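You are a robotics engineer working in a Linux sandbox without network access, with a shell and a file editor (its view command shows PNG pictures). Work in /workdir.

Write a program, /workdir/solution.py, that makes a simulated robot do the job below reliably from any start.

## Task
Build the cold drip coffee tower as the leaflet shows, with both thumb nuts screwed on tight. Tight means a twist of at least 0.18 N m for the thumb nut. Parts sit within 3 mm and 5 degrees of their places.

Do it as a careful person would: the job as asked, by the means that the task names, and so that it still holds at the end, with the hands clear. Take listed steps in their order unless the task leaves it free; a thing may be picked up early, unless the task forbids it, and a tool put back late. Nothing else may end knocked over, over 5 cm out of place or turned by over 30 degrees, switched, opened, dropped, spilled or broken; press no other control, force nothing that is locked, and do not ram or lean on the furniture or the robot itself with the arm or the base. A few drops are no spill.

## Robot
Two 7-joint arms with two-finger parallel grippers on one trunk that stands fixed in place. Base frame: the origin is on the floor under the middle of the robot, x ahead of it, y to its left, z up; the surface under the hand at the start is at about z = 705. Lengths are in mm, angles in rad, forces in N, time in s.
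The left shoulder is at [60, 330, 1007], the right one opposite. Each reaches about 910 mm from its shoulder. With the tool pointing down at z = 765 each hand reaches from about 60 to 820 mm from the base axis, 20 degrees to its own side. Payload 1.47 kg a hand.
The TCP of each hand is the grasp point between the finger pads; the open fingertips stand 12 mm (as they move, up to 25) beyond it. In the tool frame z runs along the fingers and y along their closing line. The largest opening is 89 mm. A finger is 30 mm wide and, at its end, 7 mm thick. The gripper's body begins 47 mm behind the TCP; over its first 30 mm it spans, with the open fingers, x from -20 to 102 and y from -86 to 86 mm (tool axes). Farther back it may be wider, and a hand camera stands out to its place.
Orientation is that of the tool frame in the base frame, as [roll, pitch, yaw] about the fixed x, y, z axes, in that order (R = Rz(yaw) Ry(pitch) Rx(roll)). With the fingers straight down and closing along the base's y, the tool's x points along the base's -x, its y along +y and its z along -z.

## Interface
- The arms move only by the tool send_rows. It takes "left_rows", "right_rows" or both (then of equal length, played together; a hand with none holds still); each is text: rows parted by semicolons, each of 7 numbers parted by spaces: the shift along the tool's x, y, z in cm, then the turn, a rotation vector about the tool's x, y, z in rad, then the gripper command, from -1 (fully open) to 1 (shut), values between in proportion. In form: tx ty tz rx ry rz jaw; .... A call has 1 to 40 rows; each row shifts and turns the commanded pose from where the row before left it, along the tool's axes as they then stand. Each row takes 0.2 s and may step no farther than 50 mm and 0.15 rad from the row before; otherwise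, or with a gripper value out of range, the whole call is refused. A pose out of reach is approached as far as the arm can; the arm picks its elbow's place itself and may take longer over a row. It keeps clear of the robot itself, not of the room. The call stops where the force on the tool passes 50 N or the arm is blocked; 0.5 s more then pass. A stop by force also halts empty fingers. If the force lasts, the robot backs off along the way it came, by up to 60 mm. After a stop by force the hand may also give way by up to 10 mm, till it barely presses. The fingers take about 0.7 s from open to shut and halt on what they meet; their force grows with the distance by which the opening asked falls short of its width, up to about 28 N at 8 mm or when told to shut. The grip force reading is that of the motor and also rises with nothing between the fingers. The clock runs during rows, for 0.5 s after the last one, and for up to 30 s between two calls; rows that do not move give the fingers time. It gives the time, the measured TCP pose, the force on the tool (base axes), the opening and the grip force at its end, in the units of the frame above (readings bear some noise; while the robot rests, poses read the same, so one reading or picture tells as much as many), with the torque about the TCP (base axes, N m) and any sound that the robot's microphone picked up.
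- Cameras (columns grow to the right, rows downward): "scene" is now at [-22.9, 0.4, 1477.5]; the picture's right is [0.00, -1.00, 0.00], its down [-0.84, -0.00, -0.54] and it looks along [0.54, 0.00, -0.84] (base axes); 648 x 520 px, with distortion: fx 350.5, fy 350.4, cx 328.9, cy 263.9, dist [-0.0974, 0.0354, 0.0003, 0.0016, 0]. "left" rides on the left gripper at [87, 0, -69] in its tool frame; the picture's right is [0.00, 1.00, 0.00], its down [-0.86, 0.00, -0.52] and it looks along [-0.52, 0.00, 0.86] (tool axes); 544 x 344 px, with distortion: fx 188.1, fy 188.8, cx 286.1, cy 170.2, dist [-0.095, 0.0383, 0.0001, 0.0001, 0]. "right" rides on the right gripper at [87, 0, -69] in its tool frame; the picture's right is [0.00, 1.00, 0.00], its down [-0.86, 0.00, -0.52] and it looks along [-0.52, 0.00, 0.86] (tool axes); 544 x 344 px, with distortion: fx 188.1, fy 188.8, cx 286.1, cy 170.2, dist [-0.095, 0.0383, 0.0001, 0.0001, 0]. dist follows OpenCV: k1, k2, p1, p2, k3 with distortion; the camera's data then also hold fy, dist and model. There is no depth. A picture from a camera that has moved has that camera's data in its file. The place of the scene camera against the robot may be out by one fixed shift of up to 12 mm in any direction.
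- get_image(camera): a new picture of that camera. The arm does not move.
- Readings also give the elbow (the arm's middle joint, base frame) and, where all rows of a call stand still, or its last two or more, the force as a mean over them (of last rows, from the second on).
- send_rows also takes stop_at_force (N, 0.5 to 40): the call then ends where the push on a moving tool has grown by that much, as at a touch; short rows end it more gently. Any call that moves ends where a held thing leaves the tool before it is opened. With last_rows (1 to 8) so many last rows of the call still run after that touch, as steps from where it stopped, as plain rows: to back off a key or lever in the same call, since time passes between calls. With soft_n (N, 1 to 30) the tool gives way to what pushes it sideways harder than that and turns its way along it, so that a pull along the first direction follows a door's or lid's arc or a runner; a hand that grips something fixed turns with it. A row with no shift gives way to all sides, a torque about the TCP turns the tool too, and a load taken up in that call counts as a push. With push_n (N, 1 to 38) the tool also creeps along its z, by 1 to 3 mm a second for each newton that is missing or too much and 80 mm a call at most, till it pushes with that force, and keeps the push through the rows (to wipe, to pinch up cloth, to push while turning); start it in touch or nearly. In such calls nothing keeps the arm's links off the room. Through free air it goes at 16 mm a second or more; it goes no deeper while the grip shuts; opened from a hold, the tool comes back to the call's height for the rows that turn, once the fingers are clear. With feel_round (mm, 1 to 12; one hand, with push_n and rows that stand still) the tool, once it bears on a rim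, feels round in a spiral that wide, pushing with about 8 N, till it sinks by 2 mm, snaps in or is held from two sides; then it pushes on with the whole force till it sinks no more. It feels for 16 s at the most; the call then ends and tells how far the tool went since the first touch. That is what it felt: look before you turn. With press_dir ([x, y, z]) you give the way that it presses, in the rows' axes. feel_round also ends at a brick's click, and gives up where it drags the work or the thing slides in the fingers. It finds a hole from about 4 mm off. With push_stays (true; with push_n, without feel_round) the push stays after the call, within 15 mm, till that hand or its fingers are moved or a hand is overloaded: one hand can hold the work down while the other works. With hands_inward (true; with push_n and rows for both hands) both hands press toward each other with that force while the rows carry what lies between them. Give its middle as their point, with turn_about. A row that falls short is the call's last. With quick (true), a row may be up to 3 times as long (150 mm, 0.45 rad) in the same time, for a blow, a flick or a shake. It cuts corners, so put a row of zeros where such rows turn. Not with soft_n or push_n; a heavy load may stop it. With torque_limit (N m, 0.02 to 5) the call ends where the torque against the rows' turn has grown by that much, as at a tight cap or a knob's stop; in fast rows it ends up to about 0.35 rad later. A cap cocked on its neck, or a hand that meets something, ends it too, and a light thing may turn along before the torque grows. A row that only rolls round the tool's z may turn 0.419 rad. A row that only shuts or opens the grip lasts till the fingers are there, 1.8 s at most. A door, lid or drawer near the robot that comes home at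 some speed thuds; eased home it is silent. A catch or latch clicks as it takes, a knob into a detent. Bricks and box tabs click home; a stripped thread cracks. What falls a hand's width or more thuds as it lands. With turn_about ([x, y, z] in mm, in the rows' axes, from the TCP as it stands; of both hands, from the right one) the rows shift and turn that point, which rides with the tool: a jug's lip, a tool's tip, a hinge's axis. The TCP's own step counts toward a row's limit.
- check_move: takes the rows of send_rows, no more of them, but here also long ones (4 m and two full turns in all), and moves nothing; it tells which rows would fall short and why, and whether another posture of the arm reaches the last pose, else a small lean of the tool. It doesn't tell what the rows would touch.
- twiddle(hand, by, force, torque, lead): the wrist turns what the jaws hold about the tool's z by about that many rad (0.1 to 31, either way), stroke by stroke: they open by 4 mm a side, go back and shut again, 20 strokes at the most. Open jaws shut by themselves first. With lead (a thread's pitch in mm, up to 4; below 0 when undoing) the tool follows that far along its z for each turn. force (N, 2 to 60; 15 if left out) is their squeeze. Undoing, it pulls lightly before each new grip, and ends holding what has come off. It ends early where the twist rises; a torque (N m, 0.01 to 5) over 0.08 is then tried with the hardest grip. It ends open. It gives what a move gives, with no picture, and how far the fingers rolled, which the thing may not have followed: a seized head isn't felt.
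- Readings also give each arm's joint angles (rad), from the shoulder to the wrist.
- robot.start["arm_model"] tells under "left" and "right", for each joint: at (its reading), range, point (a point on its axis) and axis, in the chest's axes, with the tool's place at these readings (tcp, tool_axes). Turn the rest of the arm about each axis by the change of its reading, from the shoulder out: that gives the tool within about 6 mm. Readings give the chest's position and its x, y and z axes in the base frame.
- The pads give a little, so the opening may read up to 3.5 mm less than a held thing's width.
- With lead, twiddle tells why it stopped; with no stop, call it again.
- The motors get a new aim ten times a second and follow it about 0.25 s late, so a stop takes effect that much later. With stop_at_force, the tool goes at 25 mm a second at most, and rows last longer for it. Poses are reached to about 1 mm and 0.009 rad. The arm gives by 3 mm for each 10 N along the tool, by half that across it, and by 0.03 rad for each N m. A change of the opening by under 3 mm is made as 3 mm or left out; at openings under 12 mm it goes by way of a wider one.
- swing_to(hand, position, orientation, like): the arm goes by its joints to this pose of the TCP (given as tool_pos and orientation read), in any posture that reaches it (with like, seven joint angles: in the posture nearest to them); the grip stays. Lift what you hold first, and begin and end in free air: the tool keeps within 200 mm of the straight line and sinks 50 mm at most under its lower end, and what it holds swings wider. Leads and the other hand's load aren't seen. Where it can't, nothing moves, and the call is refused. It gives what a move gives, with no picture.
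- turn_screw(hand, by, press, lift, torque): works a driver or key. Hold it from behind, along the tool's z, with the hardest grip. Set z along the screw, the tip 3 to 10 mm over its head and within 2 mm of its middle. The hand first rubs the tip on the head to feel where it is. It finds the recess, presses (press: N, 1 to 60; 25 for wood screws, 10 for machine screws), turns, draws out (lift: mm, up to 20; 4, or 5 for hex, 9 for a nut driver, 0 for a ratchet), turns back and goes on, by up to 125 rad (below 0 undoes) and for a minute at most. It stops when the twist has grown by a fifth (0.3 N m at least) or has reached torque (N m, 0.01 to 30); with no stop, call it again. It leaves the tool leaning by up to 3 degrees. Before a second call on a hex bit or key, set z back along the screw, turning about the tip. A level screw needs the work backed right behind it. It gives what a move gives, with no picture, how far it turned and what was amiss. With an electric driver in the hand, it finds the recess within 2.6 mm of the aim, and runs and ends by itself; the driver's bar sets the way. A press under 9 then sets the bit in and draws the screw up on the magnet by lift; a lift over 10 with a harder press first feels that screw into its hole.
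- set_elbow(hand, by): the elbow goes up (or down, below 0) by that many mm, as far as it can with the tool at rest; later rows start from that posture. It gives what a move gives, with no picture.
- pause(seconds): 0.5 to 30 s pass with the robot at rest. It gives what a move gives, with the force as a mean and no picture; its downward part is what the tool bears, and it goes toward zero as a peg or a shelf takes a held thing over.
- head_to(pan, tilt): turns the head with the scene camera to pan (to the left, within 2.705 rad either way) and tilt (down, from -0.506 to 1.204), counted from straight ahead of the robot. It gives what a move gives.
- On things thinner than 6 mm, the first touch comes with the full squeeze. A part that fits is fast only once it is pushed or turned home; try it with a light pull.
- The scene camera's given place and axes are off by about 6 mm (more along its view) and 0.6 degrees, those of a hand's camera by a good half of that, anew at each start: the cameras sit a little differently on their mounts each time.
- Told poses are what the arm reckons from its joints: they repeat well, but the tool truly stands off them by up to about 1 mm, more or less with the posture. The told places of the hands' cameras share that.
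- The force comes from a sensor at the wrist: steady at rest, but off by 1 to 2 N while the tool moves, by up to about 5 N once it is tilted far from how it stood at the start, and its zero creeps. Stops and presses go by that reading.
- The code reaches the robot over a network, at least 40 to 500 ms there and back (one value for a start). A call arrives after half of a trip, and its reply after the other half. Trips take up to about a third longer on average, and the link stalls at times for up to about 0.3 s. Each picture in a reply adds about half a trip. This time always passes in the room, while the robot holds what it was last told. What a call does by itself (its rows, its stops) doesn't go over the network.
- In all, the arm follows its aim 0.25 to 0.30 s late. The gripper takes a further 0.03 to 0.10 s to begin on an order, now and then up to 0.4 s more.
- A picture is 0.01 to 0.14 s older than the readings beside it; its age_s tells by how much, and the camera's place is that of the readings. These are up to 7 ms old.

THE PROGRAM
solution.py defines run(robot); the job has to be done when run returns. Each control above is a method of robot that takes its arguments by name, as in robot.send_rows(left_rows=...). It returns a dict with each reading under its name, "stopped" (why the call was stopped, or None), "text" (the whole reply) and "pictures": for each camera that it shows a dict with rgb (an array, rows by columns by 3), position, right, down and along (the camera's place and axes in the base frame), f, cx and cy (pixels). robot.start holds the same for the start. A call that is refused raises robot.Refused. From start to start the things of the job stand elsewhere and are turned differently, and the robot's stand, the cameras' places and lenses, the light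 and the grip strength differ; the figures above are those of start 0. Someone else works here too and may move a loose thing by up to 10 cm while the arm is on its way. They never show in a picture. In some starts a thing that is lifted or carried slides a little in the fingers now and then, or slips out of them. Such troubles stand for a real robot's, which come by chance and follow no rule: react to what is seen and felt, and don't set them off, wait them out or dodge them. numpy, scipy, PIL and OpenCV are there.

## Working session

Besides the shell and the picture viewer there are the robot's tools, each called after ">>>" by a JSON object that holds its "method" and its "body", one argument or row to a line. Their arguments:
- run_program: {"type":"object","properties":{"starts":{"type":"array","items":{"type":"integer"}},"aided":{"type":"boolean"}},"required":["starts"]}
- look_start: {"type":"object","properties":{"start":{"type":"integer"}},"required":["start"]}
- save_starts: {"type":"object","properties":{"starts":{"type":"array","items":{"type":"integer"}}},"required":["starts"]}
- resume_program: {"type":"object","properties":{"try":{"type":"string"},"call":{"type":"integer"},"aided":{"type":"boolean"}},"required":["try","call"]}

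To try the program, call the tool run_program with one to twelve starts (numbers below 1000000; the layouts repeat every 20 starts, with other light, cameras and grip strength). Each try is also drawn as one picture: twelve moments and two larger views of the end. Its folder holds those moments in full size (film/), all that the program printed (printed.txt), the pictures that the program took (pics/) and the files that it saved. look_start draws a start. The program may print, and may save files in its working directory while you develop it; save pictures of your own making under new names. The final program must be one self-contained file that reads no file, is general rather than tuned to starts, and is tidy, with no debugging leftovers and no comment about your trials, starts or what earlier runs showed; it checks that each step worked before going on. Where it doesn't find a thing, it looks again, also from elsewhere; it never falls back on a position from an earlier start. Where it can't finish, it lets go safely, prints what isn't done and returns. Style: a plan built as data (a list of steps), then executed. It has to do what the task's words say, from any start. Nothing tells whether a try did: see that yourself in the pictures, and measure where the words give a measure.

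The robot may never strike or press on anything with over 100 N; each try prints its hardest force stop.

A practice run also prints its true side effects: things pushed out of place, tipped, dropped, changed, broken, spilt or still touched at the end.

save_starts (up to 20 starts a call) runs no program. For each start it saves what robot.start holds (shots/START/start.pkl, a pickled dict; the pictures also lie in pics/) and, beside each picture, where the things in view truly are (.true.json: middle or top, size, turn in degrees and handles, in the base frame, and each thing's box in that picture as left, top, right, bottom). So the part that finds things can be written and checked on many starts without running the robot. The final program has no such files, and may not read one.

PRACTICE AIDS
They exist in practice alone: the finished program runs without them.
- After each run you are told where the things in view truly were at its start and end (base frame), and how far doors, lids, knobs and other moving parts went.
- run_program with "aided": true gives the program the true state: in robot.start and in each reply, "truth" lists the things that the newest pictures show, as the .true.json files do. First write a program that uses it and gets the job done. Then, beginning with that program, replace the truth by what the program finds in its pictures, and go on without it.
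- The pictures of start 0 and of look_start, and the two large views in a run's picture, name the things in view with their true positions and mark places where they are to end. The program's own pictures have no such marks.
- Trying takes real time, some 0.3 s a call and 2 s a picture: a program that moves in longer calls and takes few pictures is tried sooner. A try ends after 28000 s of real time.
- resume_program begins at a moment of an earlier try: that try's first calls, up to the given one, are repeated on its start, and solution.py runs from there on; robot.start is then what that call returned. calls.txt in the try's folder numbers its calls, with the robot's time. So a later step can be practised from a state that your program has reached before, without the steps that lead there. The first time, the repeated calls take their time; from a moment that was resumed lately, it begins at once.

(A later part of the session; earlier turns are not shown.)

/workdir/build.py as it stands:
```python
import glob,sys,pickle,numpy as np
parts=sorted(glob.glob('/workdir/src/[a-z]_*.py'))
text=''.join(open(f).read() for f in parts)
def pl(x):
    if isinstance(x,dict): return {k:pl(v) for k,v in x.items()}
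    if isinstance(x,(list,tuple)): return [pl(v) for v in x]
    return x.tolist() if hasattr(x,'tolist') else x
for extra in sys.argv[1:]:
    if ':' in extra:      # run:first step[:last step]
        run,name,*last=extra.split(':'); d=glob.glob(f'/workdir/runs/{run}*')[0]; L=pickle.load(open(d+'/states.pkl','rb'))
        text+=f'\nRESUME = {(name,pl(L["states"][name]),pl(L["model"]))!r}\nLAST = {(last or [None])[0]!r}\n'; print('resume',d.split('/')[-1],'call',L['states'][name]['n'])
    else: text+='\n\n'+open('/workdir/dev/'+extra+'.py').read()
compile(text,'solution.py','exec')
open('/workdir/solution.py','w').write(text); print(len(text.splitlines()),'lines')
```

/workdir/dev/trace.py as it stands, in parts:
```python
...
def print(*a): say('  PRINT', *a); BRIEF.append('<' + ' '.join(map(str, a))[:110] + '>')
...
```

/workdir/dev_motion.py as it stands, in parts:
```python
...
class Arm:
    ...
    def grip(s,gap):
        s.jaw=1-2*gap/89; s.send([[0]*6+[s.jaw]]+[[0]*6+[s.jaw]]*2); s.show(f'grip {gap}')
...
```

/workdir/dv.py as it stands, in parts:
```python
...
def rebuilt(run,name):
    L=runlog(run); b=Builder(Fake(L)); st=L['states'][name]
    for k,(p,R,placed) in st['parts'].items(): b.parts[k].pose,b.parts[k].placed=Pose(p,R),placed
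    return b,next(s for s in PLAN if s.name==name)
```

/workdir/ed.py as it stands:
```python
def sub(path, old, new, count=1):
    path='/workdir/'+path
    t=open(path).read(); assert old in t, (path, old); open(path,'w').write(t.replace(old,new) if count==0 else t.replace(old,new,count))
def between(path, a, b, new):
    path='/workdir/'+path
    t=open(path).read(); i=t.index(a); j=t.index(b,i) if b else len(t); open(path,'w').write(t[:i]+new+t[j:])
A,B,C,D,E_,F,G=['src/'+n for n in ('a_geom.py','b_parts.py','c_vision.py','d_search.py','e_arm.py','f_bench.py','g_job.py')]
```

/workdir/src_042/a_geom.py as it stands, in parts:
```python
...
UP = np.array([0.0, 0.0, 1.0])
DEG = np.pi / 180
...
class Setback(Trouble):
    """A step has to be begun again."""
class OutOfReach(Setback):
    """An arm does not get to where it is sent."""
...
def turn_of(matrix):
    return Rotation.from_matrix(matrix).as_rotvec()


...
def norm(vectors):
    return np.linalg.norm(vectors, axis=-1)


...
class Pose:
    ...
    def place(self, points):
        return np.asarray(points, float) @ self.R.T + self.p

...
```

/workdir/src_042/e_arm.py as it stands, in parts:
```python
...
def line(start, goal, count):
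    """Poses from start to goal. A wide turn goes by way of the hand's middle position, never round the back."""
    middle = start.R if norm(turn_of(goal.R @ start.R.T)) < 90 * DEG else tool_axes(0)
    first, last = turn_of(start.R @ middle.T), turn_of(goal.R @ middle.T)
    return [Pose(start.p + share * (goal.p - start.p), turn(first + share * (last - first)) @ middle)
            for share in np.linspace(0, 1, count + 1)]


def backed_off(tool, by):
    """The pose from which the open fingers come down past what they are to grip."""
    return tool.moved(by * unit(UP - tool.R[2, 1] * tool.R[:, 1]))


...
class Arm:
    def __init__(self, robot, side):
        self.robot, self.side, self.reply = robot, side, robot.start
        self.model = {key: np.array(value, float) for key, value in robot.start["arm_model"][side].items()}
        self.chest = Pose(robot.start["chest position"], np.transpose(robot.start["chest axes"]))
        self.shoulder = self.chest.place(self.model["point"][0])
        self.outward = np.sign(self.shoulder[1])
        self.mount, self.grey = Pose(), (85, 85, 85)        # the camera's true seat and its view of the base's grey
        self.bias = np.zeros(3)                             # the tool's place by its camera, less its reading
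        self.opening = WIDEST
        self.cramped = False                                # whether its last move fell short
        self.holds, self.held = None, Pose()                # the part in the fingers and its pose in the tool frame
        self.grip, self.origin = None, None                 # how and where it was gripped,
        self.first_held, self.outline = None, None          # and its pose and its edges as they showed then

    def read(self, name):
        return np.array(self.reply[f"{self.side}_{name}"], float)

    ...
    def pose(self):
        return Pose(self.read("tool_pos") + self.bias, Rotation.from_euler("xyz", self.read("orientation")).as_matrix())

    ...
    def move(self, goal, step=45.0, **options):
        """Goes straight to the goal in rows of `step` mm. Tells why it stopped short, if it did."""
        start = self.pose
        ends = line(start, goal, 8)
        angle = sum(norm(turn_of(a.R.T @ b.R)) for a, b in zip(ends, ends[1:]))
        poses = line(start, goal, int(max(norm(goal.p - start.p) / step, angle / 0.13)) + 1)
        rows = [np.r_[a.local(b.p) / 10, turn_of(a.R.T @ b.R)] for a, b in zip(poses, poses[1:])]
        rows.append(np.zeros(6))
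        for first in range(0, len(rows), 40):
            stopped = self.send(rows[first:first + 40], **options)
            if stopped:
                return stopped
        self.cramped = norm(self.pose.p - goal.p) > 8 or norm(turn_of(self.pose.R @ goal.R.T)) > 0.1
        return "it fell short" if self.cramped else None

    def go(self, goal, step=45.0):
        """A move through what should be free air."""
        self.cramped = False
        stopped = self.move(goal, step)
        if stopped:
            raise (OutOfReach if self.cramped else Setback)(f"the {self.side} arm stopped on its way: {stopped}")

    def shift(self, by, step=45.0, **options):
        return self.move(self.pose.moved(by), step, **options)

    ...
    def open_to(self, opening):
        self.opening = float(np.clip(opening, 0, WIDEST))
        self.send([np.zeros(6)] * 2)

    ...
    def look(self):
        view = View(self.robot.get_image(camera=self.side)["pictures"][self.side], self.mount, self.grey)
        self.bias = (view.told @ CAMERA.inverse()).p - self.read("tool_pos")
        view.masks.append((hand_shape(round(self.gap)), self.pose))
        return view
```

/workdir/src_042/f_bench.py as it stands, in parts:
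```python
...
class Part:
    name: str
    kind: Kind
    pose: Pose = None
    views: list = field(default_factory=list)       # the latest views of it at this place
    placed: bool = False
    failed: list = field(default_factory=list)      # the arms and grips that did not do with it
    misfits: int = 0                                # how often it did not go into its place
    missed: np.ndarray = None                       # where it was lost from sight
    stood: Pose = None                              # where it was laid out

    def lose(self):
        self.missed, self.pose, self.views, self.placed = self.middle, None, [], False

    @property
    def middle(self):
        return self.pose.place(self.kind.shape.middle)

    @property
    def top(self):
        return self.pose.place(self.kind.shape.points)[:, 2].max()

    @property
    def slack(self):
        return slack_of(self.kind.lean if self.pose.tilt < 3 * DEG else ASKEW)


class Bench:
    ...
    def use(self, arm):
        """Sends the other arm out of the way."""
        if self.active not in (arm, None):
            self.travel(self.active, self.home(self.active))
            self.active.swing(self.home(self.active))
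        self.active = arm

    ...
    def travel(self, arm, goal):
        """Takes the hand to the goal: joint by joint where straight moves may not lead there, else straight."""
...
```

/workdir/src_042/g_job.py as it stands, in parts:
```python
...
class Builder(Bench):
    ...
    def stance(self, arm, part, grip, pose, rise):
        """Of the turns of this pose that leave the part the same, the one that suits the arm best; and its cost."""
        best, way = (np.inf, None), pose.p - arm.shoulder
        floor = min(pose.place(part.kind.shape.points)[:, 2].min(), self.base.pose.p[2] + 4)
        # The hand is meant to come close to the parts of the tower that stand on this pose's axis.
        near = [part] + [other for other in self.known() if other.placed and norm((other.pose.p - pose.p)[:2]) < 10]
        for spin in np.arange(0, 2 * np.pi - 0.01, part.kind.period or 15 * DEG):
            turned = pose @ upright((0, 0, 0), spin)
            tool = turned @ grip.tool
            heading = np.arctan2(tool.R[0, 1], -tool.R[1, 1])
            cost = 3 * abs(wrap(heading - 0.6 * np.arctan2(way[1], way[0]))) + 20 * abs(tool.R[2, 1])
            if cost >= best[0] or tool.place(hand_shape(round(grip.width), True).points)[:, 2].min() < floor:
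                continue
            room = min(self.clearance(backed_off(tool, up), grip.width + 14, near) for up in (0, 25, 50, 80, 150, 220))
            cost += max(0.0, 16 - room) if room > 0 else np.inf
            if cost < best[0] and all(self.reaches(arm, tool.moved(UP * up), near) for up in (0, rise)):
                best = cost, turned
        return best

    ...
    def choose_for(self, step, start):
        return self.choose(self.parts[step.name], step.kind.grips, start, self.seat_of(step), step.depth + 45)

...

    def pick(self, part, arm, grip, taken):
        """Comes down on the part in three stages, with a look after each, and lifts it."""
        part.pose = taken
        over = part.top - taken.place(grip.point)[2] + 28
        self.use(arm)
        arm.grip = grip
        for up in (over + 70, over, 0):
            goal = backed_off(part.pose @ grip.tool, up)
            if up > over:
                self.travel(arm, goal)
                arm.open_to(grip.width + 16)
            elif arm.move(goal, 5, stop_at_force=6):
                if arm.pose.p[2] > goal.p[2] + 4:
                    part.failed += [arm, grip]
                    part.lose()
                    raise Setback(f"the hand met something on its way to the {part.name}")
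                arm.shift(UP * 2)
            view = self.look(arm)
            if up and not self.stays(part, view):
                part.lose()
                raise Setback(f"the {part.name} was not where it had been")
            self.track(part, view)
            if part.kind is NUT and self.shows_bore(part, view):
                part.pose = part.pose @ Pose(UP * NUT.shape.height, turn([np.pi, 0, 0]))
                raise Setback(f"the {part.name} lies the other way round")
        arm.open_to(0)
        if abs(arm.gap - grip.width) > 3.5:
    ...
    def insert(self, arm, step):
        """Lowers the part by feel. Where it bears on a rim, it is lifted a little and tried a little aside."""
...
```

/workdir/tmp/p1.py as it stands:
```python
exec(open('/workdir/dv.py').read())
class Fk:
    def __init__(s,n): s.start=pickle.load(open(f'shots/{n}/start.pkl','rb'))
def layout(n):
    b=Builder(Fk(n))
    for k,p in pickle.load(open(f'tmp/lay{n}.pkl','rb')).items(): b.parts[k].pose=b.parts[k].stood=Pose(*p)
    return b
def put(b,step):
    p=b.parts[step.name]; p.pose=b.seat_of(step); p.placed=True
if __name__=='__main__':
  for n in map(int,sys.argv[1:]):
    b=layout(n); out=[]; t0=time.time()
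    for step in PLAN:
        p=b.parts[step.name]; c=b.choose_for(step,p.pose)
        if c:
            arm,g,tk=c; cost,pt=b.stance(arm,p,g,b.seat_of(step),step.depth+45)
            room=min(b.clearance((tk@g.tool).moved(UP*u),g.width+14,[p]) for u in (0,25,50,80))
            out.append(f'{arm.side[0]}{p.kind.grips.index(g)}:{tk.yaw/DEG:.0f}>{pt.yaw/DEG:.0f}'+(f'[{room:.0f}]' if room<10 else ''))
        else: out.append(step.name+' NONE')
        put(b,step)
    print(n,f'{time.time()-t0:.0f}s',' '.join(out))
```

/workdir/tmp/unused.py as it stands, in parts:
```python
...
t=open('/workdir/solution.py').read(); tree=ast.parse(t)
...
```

```bash
cd /workdir && for r in 041_start205 042_start215 042_start218; do echo $r; grep -n -B6 -A8 "fell short" runs/$r/trace.txt | cut -c1-200 | head -50; done
```

```text
041_start205
369-  placed [ 425.1 -153.5  839.3] y-33.0 t[0. 0.] off [ 0.5  0.7 -0.1] [0.13] true None
370-== cup lid at call 254
371-  pick cup lid left grip 0 [319.3 158.7 709.8] y-30.0 t[ 0. -0.] tilt 0
372-   255 send l [312.7 161.6 885.6] F[ 1.1 -0.8  0.3] T[190. 110.  50.] gap 88.3 j6 0.3 el 1232   
373-   256 send l [312.9 161.3 884.4] F[ 1.1 -0.6  0.3] T[160. 110.  40.] gap 88.3 j6 0.3 el 1234   
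374-      SHORT row 1 (row 1: the arm would meet the robot's body; short by 22.0 mm and 0.0 rad)
375:  PRINT cup lid: the left arm stopped on its way: it fell short
376-  pick cup lid right grip 1 [319.3 158.7 709.8] y30.0 t[ 0. -0.] tilt 0
377-   257 send l [312.8 161.8 899.6] F[ 1.3 -0.7  0.3] T[180. 140.  30.] gap 88.3 j6 0.4 el 1218   
378-   258 swin l [ 380.6  244.6 1090.1] F[ 0.2 -0.5  0.1] T[100.  20.  30.] gap 88.3 j6 1.3 el 1273   
379-   259 swin l [ 380.4  244.4 1089.7] F[ 0.1 -0.4  0.2] T[90. 10. 30.] gap 88.3 j6 1.3 el 1273   
380-   260 send r [311.5 154.5 899.3] F[ 0.1 -0.2 -0.1] T[40. 10. 30.] gap 88.3 j6 0.2 el 1223   
381-   261 send r [313.2 155.3 838.2] F[ 0.  -0.2 -0.3] T[ 50. -20.  30.] gap 88.3 j6 0.0 el 1215   
382-   262 send r [312.8 154.4 838.3] F[-0.2 -0.1 -0.4] T[ 30. -40.   0.] gap 70.4 j6 0.0 el 1215   
383-   263 look
042_start215
190-   139 send r [ 662.7 -247.8  842.5] F[0.4 0.2 0.5] T[-30.  70.  10.] gap 24.1 j6 1.0 el 1221   
191-   140 look
192-   141 send r [ 663.  -247.8  867.2] F[ 0.3  0.  -0.4] T[ 0. 50. 10.] gap 24.1 j6 1.0 el 1228   
193-   142 send r [ 661.7 -247.5 1035.1] F[ 0.3  0.2 -0.2] T[-20.  40.  10.] gap 24.1 j6 1.4 el 1244   
194-   143 send r [ 588.8   71.6 1035.5] F[0.2 0.  0.1] T[-10.  40.  10.] gap 24.1 j6 1.8 el 1134   
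195-      SHORT row 10 (row 10: the arm is stretched; short by 12.0 mm and 0.035 rad)
196:  PRINT second long post: the right arm stopped on its way: it fell short
197-   144 send r [ 587.9   71.9 1034.5] F[ 0.1  0.  -0.3] T[-10.  20.  10.] gap 24.1 j6 1.8 el 1139   
198-      SHORT row 1 (row 1: the arm is stretched; short by 11.0 mm and 0.035 rad)
199:  PRINT second long post: the right arm stopped on its way: it fell short
200-  set_down [ 663.5 -248.2  709.5] y6.2 t[-0.3 -0.1]
201-   145 send r [ 588.    71.9 1034.2] F[ 0.2  0.3 -0.3] T[-50.  40.  10.] gap 24.1 j6 1.8 el 1143   
202-   146 send r [ 663.  -248.3 1034.4] F[ 0.2  0.3 -0.3] T[-50.  30.  10.] gap 24.1 j6 1.5 el 1240   
203-   147 send r [ 662.7 -247.1  917.3] F[ 0.2  0.3 -0.3] T[-60.  30.  10.] gap 24.1 j6 1.1 el 1237   
204-   148 look
205-  held d [0. 0. 0.] [0. 0. 0.] is [ 663.7 -246.6  784.8] y6.3 t[-0.5 -0.4] 0.63 0.63  true None
206-   149 send r [ 663.  -247.7  912.2] F[ 0.4  0.3 -0.1] T[-50.  60.  20.] gap 24.1 j6 1.1 el 1236   
207-   150 send r [ 663.3 -247.6  852.7] F[0.4 0.  0. ] T[ 0. 60. 20.] gap 24.1 j6 1.0 el 1223 {'stop_at_force': 3}  
042_start218
87-== jug funnel at call 74
88-  pick jug funnel left grip 0 [341.9 192.6 710.1] y-30.0 t[ 0. -0.] tilt 0
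89-   75 send l [437.6  16.  884.5] F[ 0.4  0.2 -1.2] T[-60. -30. -20.] gap 88.8 j6 0.1 el 1297   
90-   76 send l [337.3 195.2 886.1] F[ 0.4  0.5 -1.3] T[-110.  -40.  -40.] gap 88.8 j6 0.3 el 1241   
91-   77 send l [337.4 195.  884.8] F[ 0.4  0.6 -1.3] T[-120.  -40.  -50.] gap 88.8 j6 0.3 el 1242   
92-      SHORT row 1 (row 1: the arm would meet the robot's body; short by 22.0 mm and 0.0 rad)
93:  PRINT jug funnel: the left arm stopped on its way: it fell short
94-  pick jug funnel right grip 1 [341.9 192.6 710.1] y30.0 t[ 0. -0.] tilt 0
95-   78 send l [337.7 195.9 900.4] F[ 0.   0.6 -1.6] T[-140. -110.  -40.] gap 88.8 j6 0.4 el 1228   
96-   79 swin l [ 379.8  414.4 1090.5] F[ 0.3 -0.3 -1.3] T[40. 10. 10.] gap 88.8 j6 1.3 el 1273   
97-   80 swin l [ 379.9  413.9 1090. ] F[ 0.  -0.1 -1.2] T[ 10. -30.  10.] gap 88.8 j6 1.3 el 1273   
98-   81 send r [334.8 188.6 869.1] F[-0.9  0.6  2.2] T[-160.   60.  -80.] gap 88.8 j6 0.1 el 1235   
99-   82 send r [334.3 188.5 838.9] F[-0.6  0.4  2. ] T[-150.   70.  -50.] gap 88.8 j6 0.0 el 1224   
100-   83 send r [334.1 188.6 838.9] F[-0.8  0.4  2.1] T[-150.   60.  -60.] gap 70.1 j6 0.0 el 1224   
101-   84 look
```

```bash
cd /workdir && cat > tmp/e57.py <<'EOF'
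import sys; sys.path.insert(0,'/workdir')
from ed import *
sub(E_,'''        start = self.pose
        ends = line(start, goal, 8)''','''        start, self.cramped = self.pose, False
        ends = line(start, goal, 8)''')
sub(E_,'''        self.cramped = False
        stopped = self.move(goal, step)''','''        stopped = self.move(goal, step)''')
sub(F,'''    misfits: int = 0 ''','''    tried: list = field(default_factory=list)       # the poses of the tool that it was reached for with
    misfits: int = 0 ''')
sub(G,'''            if cost >= best[0] or tool''','''            cost += 4 * sum(norm(tool.p - old.p) < 20 and tool.R[:, 1] @ old.R[:, 1] > 0.9 for old in part.tried)
            if cost >= best[0] or tool''')
between(G,'''    def pick(self, part, arm, grip, taken):''','''            view = self.look(arm)
            if up and not''','''    def hover(self, arm, goal):
        """Takes the hand to a pose in free air, or near enough to it for a first look."""
        try:
            self.travel(arm, goal)
        except OutOfReach:
            if norm(arm.pose.p - goal.p) > 30 or norm(turn_of(arm.pose.R @ goal.R.T)) > 0.1:
                raise

    def pick(self, part, arm, grip, taken):
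        """Comes down on the part in three stages, with a look after each, and lifts it."""
        part.pose = taken
        part.tried.append(taken @ grip.tool)
        over = part.top - taken.place(grip.point)[2] + 28
        self.use(arm)
        arm.grip = grip
        for up in (over + 70, over, 0):
            goal = backed_off(part.pose @ grip.tool, up)
            if up > over:
                self.hover(arm, goal)
                arm.open_to(grip.width + 16)
            elif arm.move(goal, 5, stop_at_force=6):
                if arm.cramped:
                    raise OutOfReach(f"the {arm.side} arm does not get down to the {part.name}")
                if arm.pose.p[2] > goal.p[2] + 4:
                    part.failed += [arm, grip]
                    part.lose()
                    raise Setback(f"the hand met something on its way to the {part.name}")
                arm.shift(UP * 2)
''')
EOF
python3 tmp/e57.py && diff -r src src_042; cat dev/trace.py | head -120; sed -n 1,60p src/a_geom.py
```

```text
diff -r src/e_arm.py src_042/e_arm.py
115c115
<         start, self.cramped = self.pose, False
---
>         start = self.pose
129a130
>         self.cramped = False
diff -r src/f_bench.py src_042/f_bench.py
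30d29
<     tried: list = field(default_factory=list)       # the poses of the tool that it was reached for with
diff -r src/g_job.py src_042/g_job.py
68d67
<             cost += 4 * sum(norm(tool.p - old.p) < 20 and tool.R[:, 1] @ old.R[:, 1] > 0.9 for old in part.tried)
94,101d92
<     def hover(self, arm, goal):
<         """Takes the hand to a pose in free air, or near enough to it for a first look."""
<         try:
<             self.travel(arm, goal)
<         except OutOfReach:
<             if norm(arm.pose.p - goal.p) > 30 or norm(turn_of(arm.pose.R @ goal.R.T)) > 0.1:
<                 raise
< 
105d95
<         part.tried.append(taken @ grip.tool)
112c102
<                 self.hover(arm, goal)
---
>                 self.travel(arm, goal)
115,116d104
<                 if arm.cramped:
<                     raise OutOfReach(f"the {arm.side} arm does not get down to the {part.name}")
# ---- development trace
import pickle, traceback, sys, time
np.set_printoptions(precision=1, suppress=True, linewidth=200)
LOG = {'views': [], 'states': {}, 'fits': []}
OUT = []; BRIEF = []
def say(*a): OUT.append(' '.join(str(x) for x in a))
def pp(P): return f'{P.p} y{P.yaw/DEG:.1f} t{P.R[:2,2]/DEG}'
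class Spy:
    def __init__(s, robot): s.r = robot; s.n = 0; s.start = robot.start; s.Refused = robot.Refused; s.pic = None
    def __getattr__(s, k):
        f = getattr(s.r, k)
        def call(**kw):
            r = f(**kw); s.n += 1
            if k == 'get_image': s.pic = r['pictures'][kw['camera']]; s.truth = r.get('truth'); return r
            side = kw.get('hand') or ('left' if 'left_rows' in kw else 'right')
            g = lambda n: np.array(r[side + '_' + n])
            opt = {a: b for a, b in kw.items() if 'rows' not in a and a not in ('like', 'orientation', 'position', 'hand')}
            say(f'   {s.n} {k[:4]} {side[0]} {g("tool_pos")} F{g("wrist_force")} T{g("ft_torque")*1000} gap {g("finger_gap")} j6 {g("joint angles")[5]:.1f} el {g("elbow")[2]:.0f}', opt or '', (r['stopped'] or '')[:75], r.get('sound') or '')
            for key in r:
                if 'out of reach' in key: say('      SHORT', r[key]); BRIEF.append(f'SHORT@{s.n}')
            if k == 'twiddle' or 'thud' in r['text'] or 'click' in r['text']: say('      TEXT', ' | '.join(l for l in r['text'].splitlines() if not l.startswith(('left', 'right', 'chest', 'head', 'clock'))))
            return r
        return call
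def wrapm(cls, name, before=None, after=None):
    f = getattr(cls, name)
    def g(*a, **k):
        c = before(*a, **k) if before else None
        r = f(*a, **k)
        if after: after(r, c, *a, **k)
        return r
    setattr(cls, name, g)
def _look(v, c, b, arm):
    v.n = b.robot.n
    LOG['views'].append(dict(n=v.n, pic=b.robot.pic, side=arm.side, tool=(arm.pose.p, arm.pose.R), gap=arm.gap, mount=(arm.mount.p, arm.mount.R), grey=arm.grey,
                             holds=arm.holds and arm.holds.name, parts={p.name: (p.pose.p, p.pose.R) for p in b.known()}, truth=b.robot.truth))
    say(f'   {v.n} look')
wrapm(Bench, 'look', after=_look)
SC = []
def truth_off(b, part):
    mid = part.pose.place([0, 0, part.kind.shape.height / 2]); word = part.name.split()[-1]
    T = [(np.array(t['centre']) - mid, t['tilt']) for t in b.robot.truth or [] if t['name'].split()[-1] == word and norm(np.array(t['centre']) - mid) < 30]
    return '%s %d' % min(T, key=lambda t: norm(t[0])) if T else None
_j = judged
def judged(*a, **k):
    f = _j(*a, **k); SC.append(round(float(f.score), 2)); return f
wrapm(Bench, 'stays', lambda b, p, v: SC.clear(), lambda r, c, b, p, v: say('  stays', r, SC[:1], max(SC[1:] + [0])))
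wrapm(Bench, 'track', lambda b, p, v: p.pose, lambda r, c, b, p, v: say('  track', p.name, 'moved', p.pose.p - c.p, pp(p.pose), 'true', truth_off(b, p)))
RS = []
_r = refine
def refine(*a, **k):
    f = _r(*a, **k); RS.append(round(float(f.score), 2)); return f
wrapm(Builder, 'see_held', lambda b, a, v: (RS.clear(), a.held)[1], lambda r, c, b, a, v: say('  held d', a.holds.pose.p - (a.pose @ c).p, turn_of(a.holds.pose.R @ (a.pose @ c).R.T) / DEG, 'is', pp(a.holds.pose), RS[-1], max(RS[:-1] + [0]), 'SLID' if a.held is not c else '', 'true', truth_off(b, a.holds)))
wrapm(Builder, 'see_hosts', lambda b, s, v: b.seat_of(s), lambda r, c, b, s, v: say('  seat d', b.seat_of(s).p - c.p, pp(b.seat_of(s)), [pp(b.parts[n].pose) for n in s.onto] if len(s.onto) > 1 else ''))
wrapm(Builder, 'line_up', after=lambda r, c, b, a, t: say('  lined up, off', (a.pose @ a.held).p - t))
wrapm(Builder, 'lower', after=lambda r, c, b, a, s, *x, **k: say('  lowered to', round(b.height_over(a, s), 1), 'for', x[0], 'STOP' if r else ''))
wrapm(Builder, 'pick', lambda b, p, a, g, t: say('  pick', p.name, a.side, 'grip', [*p.kind.grips, *p.kind.shifts].index(g), pp(t), 'tilt', round(t.tilt / DEG)))
wrapm(Bench, 'find_again', lambda b, p: say('  find_again', p.name, p.missed), lambda r, c, b, p: say('  found again', pp(p.pose), 'tilt', round(p.pose.tilt / DEG), 'true', truth_off(b, p)))
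wrapm(Builder, 'set_down', lambda b, a, P: (say('  set_down', pp(P)), BRIEF.append('set_down')))
_print = print
def print(*a): say('  PRINT', *a); BRIEF.append('<' + ' '.join(map(str, a))[:110] + '>')
def _state(b, step):
    LOG['states'][step.name] = dict(n=b.robot.n, active=b.active and b.active.side, arms=[dict(mount=(a.mount.p.tolist(), a.mount.R.tolist()), grey=list(map(float, a.grey)), opening=a.opening) for a in b.arms],
                                    parts={p.name: (p.pose.p.tolist(), p.pose.R.tolist(), p.placed) for p in b.known()})
    say(f'== {step.name} at call {b.robot.n}'); return len(OUT), time.time(), b.robot.n
def _done(r, c, b, step):
    p = b.parts[step.name]; say('  placed', pp(p.pose), 'off', p.pose.p - b.seat_of(step).p, SC[-1:], 'true', truth_off(b, p))
    part = OUT[c[0]:]
    n = sum("lined up" in l for l in part); slid = sum('SLID' in l for l in part)
    if step.ending == 'screw': BRIEF.append([l.split("torque_limit': ")[1][:4] for l in part if 'torque_limit' in l][-1] + f"/{sum('torque_limit' in l for l in part)}")
    low = [l.split()[2] for l in part if 'lowered' in l][-1]
    if n > 1 or slid or float(low) > 1.5 and step.ending == 'seat': BRIEF.append(f"{step.name} {low}" + (f' x{n}' if n > 1 else '') + ' slid' * slid)
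    if step is PLAN[-1]: BRIEF.append('END')
CUR = []
def _before(b, step, attempt):
    if attempt == 0: CUR[:] = [_state(b, step)]
wrapm(Builder, 'perform', _before, lambda r, c, b, step, attempt: _done(r, CUR[0], b, step))
wrapm(Bench, 'survey', after=lambda r, c, b: [say('  found', p.name, pp(p.pose)) for p in b.known()])
_run = run
RESUME = LAST = None
def run(robot):
    spy = Spy(robot)
    try:
        if RESUME:
            name, st, model = RESUME; spy.n = st['n']; spy.start = {**model, **robot.start}
            def restore(b):
                for a, d in zip(b.arms, st['arms']):
                    a.mount, a.grey, a.opening = Pose(*d['mount']), d['grey'], d['opening']; a.send([np.zeros(6)])
                    if a.side == st['active']: b.active = a
                for k, (p, R, placed) in st['parts'].items(): b.parts[k].pose, b.parts[k].placed = Pose(p, R), placed; b.parts[k].stood = Pose(p, R)
            Bench.survey = restore
            i = [s.name for s in PLAN].index(name); perform = Builder.perform
            Builder.perform = lambda b, s, k: perform(b, s, k) if i <= PLAN.index(s) <= ([x.name for x in PLAN].index(LAST) if LAST else 99) else None
        LOG['model'] = {k: spy.start.get(k) for k in ('arm_model', 'chest position', 'chest axes')}
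        _run(spy)
    except Exception:
        say(traceback.format_exc()); _print(traceback.format_exc()[-250:])
    finally:
        _print(', '.join(BRIEF))
        open('trace.txt', 'w').write('\n'.join(OUT) + '\n'); pickle.dump(LOG, open('log.pkl', 'wb')); pickle.dump({k: LOG.get(k) for k in ('states', 'model')}, open('states.pkl', 'wb'))
"""Builds the cold drip coffee tower of the leaflet.

Every part has a shape model. The hand cameras are calibrated on the tower's base; after that a
part is found by fitting its model's edges to pictures: where it lies, how it sits in the fingers
and where it has been put. PLAN lists the leaflet's steps; run() works through them.
Lengths are in mm, angles in rad, forces in N.
"""
from collections import Counter
from contextlib import suppress
from copy import copy
from dataclasses import dataclass, field
from functools import cache, partial
from itertools import chain, product

import cv2
import numpy as np
from scipy.optimize import least_squares
from scipy.spatial.transform import Rotation

UP = np.array([0.0, 0.0, 1.0])
DEG = np.pi / 180
TABLE = 705.0


class Trouble(Exception):
    """A step cannot be finished."""


class Setback(Trouble):
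    """A step has to be begun again."""


class OutOfReach(Setback):
    """An arm does not get to where it is sent."""


# ---------------------------------------------------------------- poses

def turn(vector):
    return Rotation.from_rotvec(np.array(vector, float)).as_matrix()


def turn_of(matrix):
    return Rotation.from_matrix(matrix).as_rotvec()


def wrap(angle, period=2 * np.pi):
    return (angle + period / 2) % period - period / 2


def norm(vectors):
    return np.linalg.norm(vectors, axis=-1)


def unit(vectors):
    return vectors / np.maximum(norm(vectors), 1e-9)[..., None]


class Pose:
    """A frame: its origin p and its axes, the columns of R."""
```

```bash
cd /workdir && cat > tmp/q2.py <<'EOF'
exec(open('/workdir/tmp/p1.py').read().split("if __name__")[0])
b,step=rebuilt('042_start216','cup shelf')
p=b.parts['cup shelf']
for i in range(5):
    arm,g,tk=b.choose_for(step,p.pose); t=tk@g.tool
    print(arm.side,np.round(t.p),round(t.yaw/DEG)); p.tried.append(t); p.failed+=[arm,g]
EOF
OMP_NUM_THREADS=1 python3 tmp/q2.py; python3 tmp/unused.py; awk 'length>120' src/*.py; python3 build.py trace; cp -r src src_043
```

```text
left [ 259. -300.  741.] -81
left [ 259. -300.  741.] -81
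left [ 242. -190.  736.] 99
left [ 259. -300.  741.] -81
left [ 242. -190.  736.] 99
unused import sys
unused arg _look c
unused arg _done r
unused arg outlines eye
unused arg outlines step
1627 lines
```

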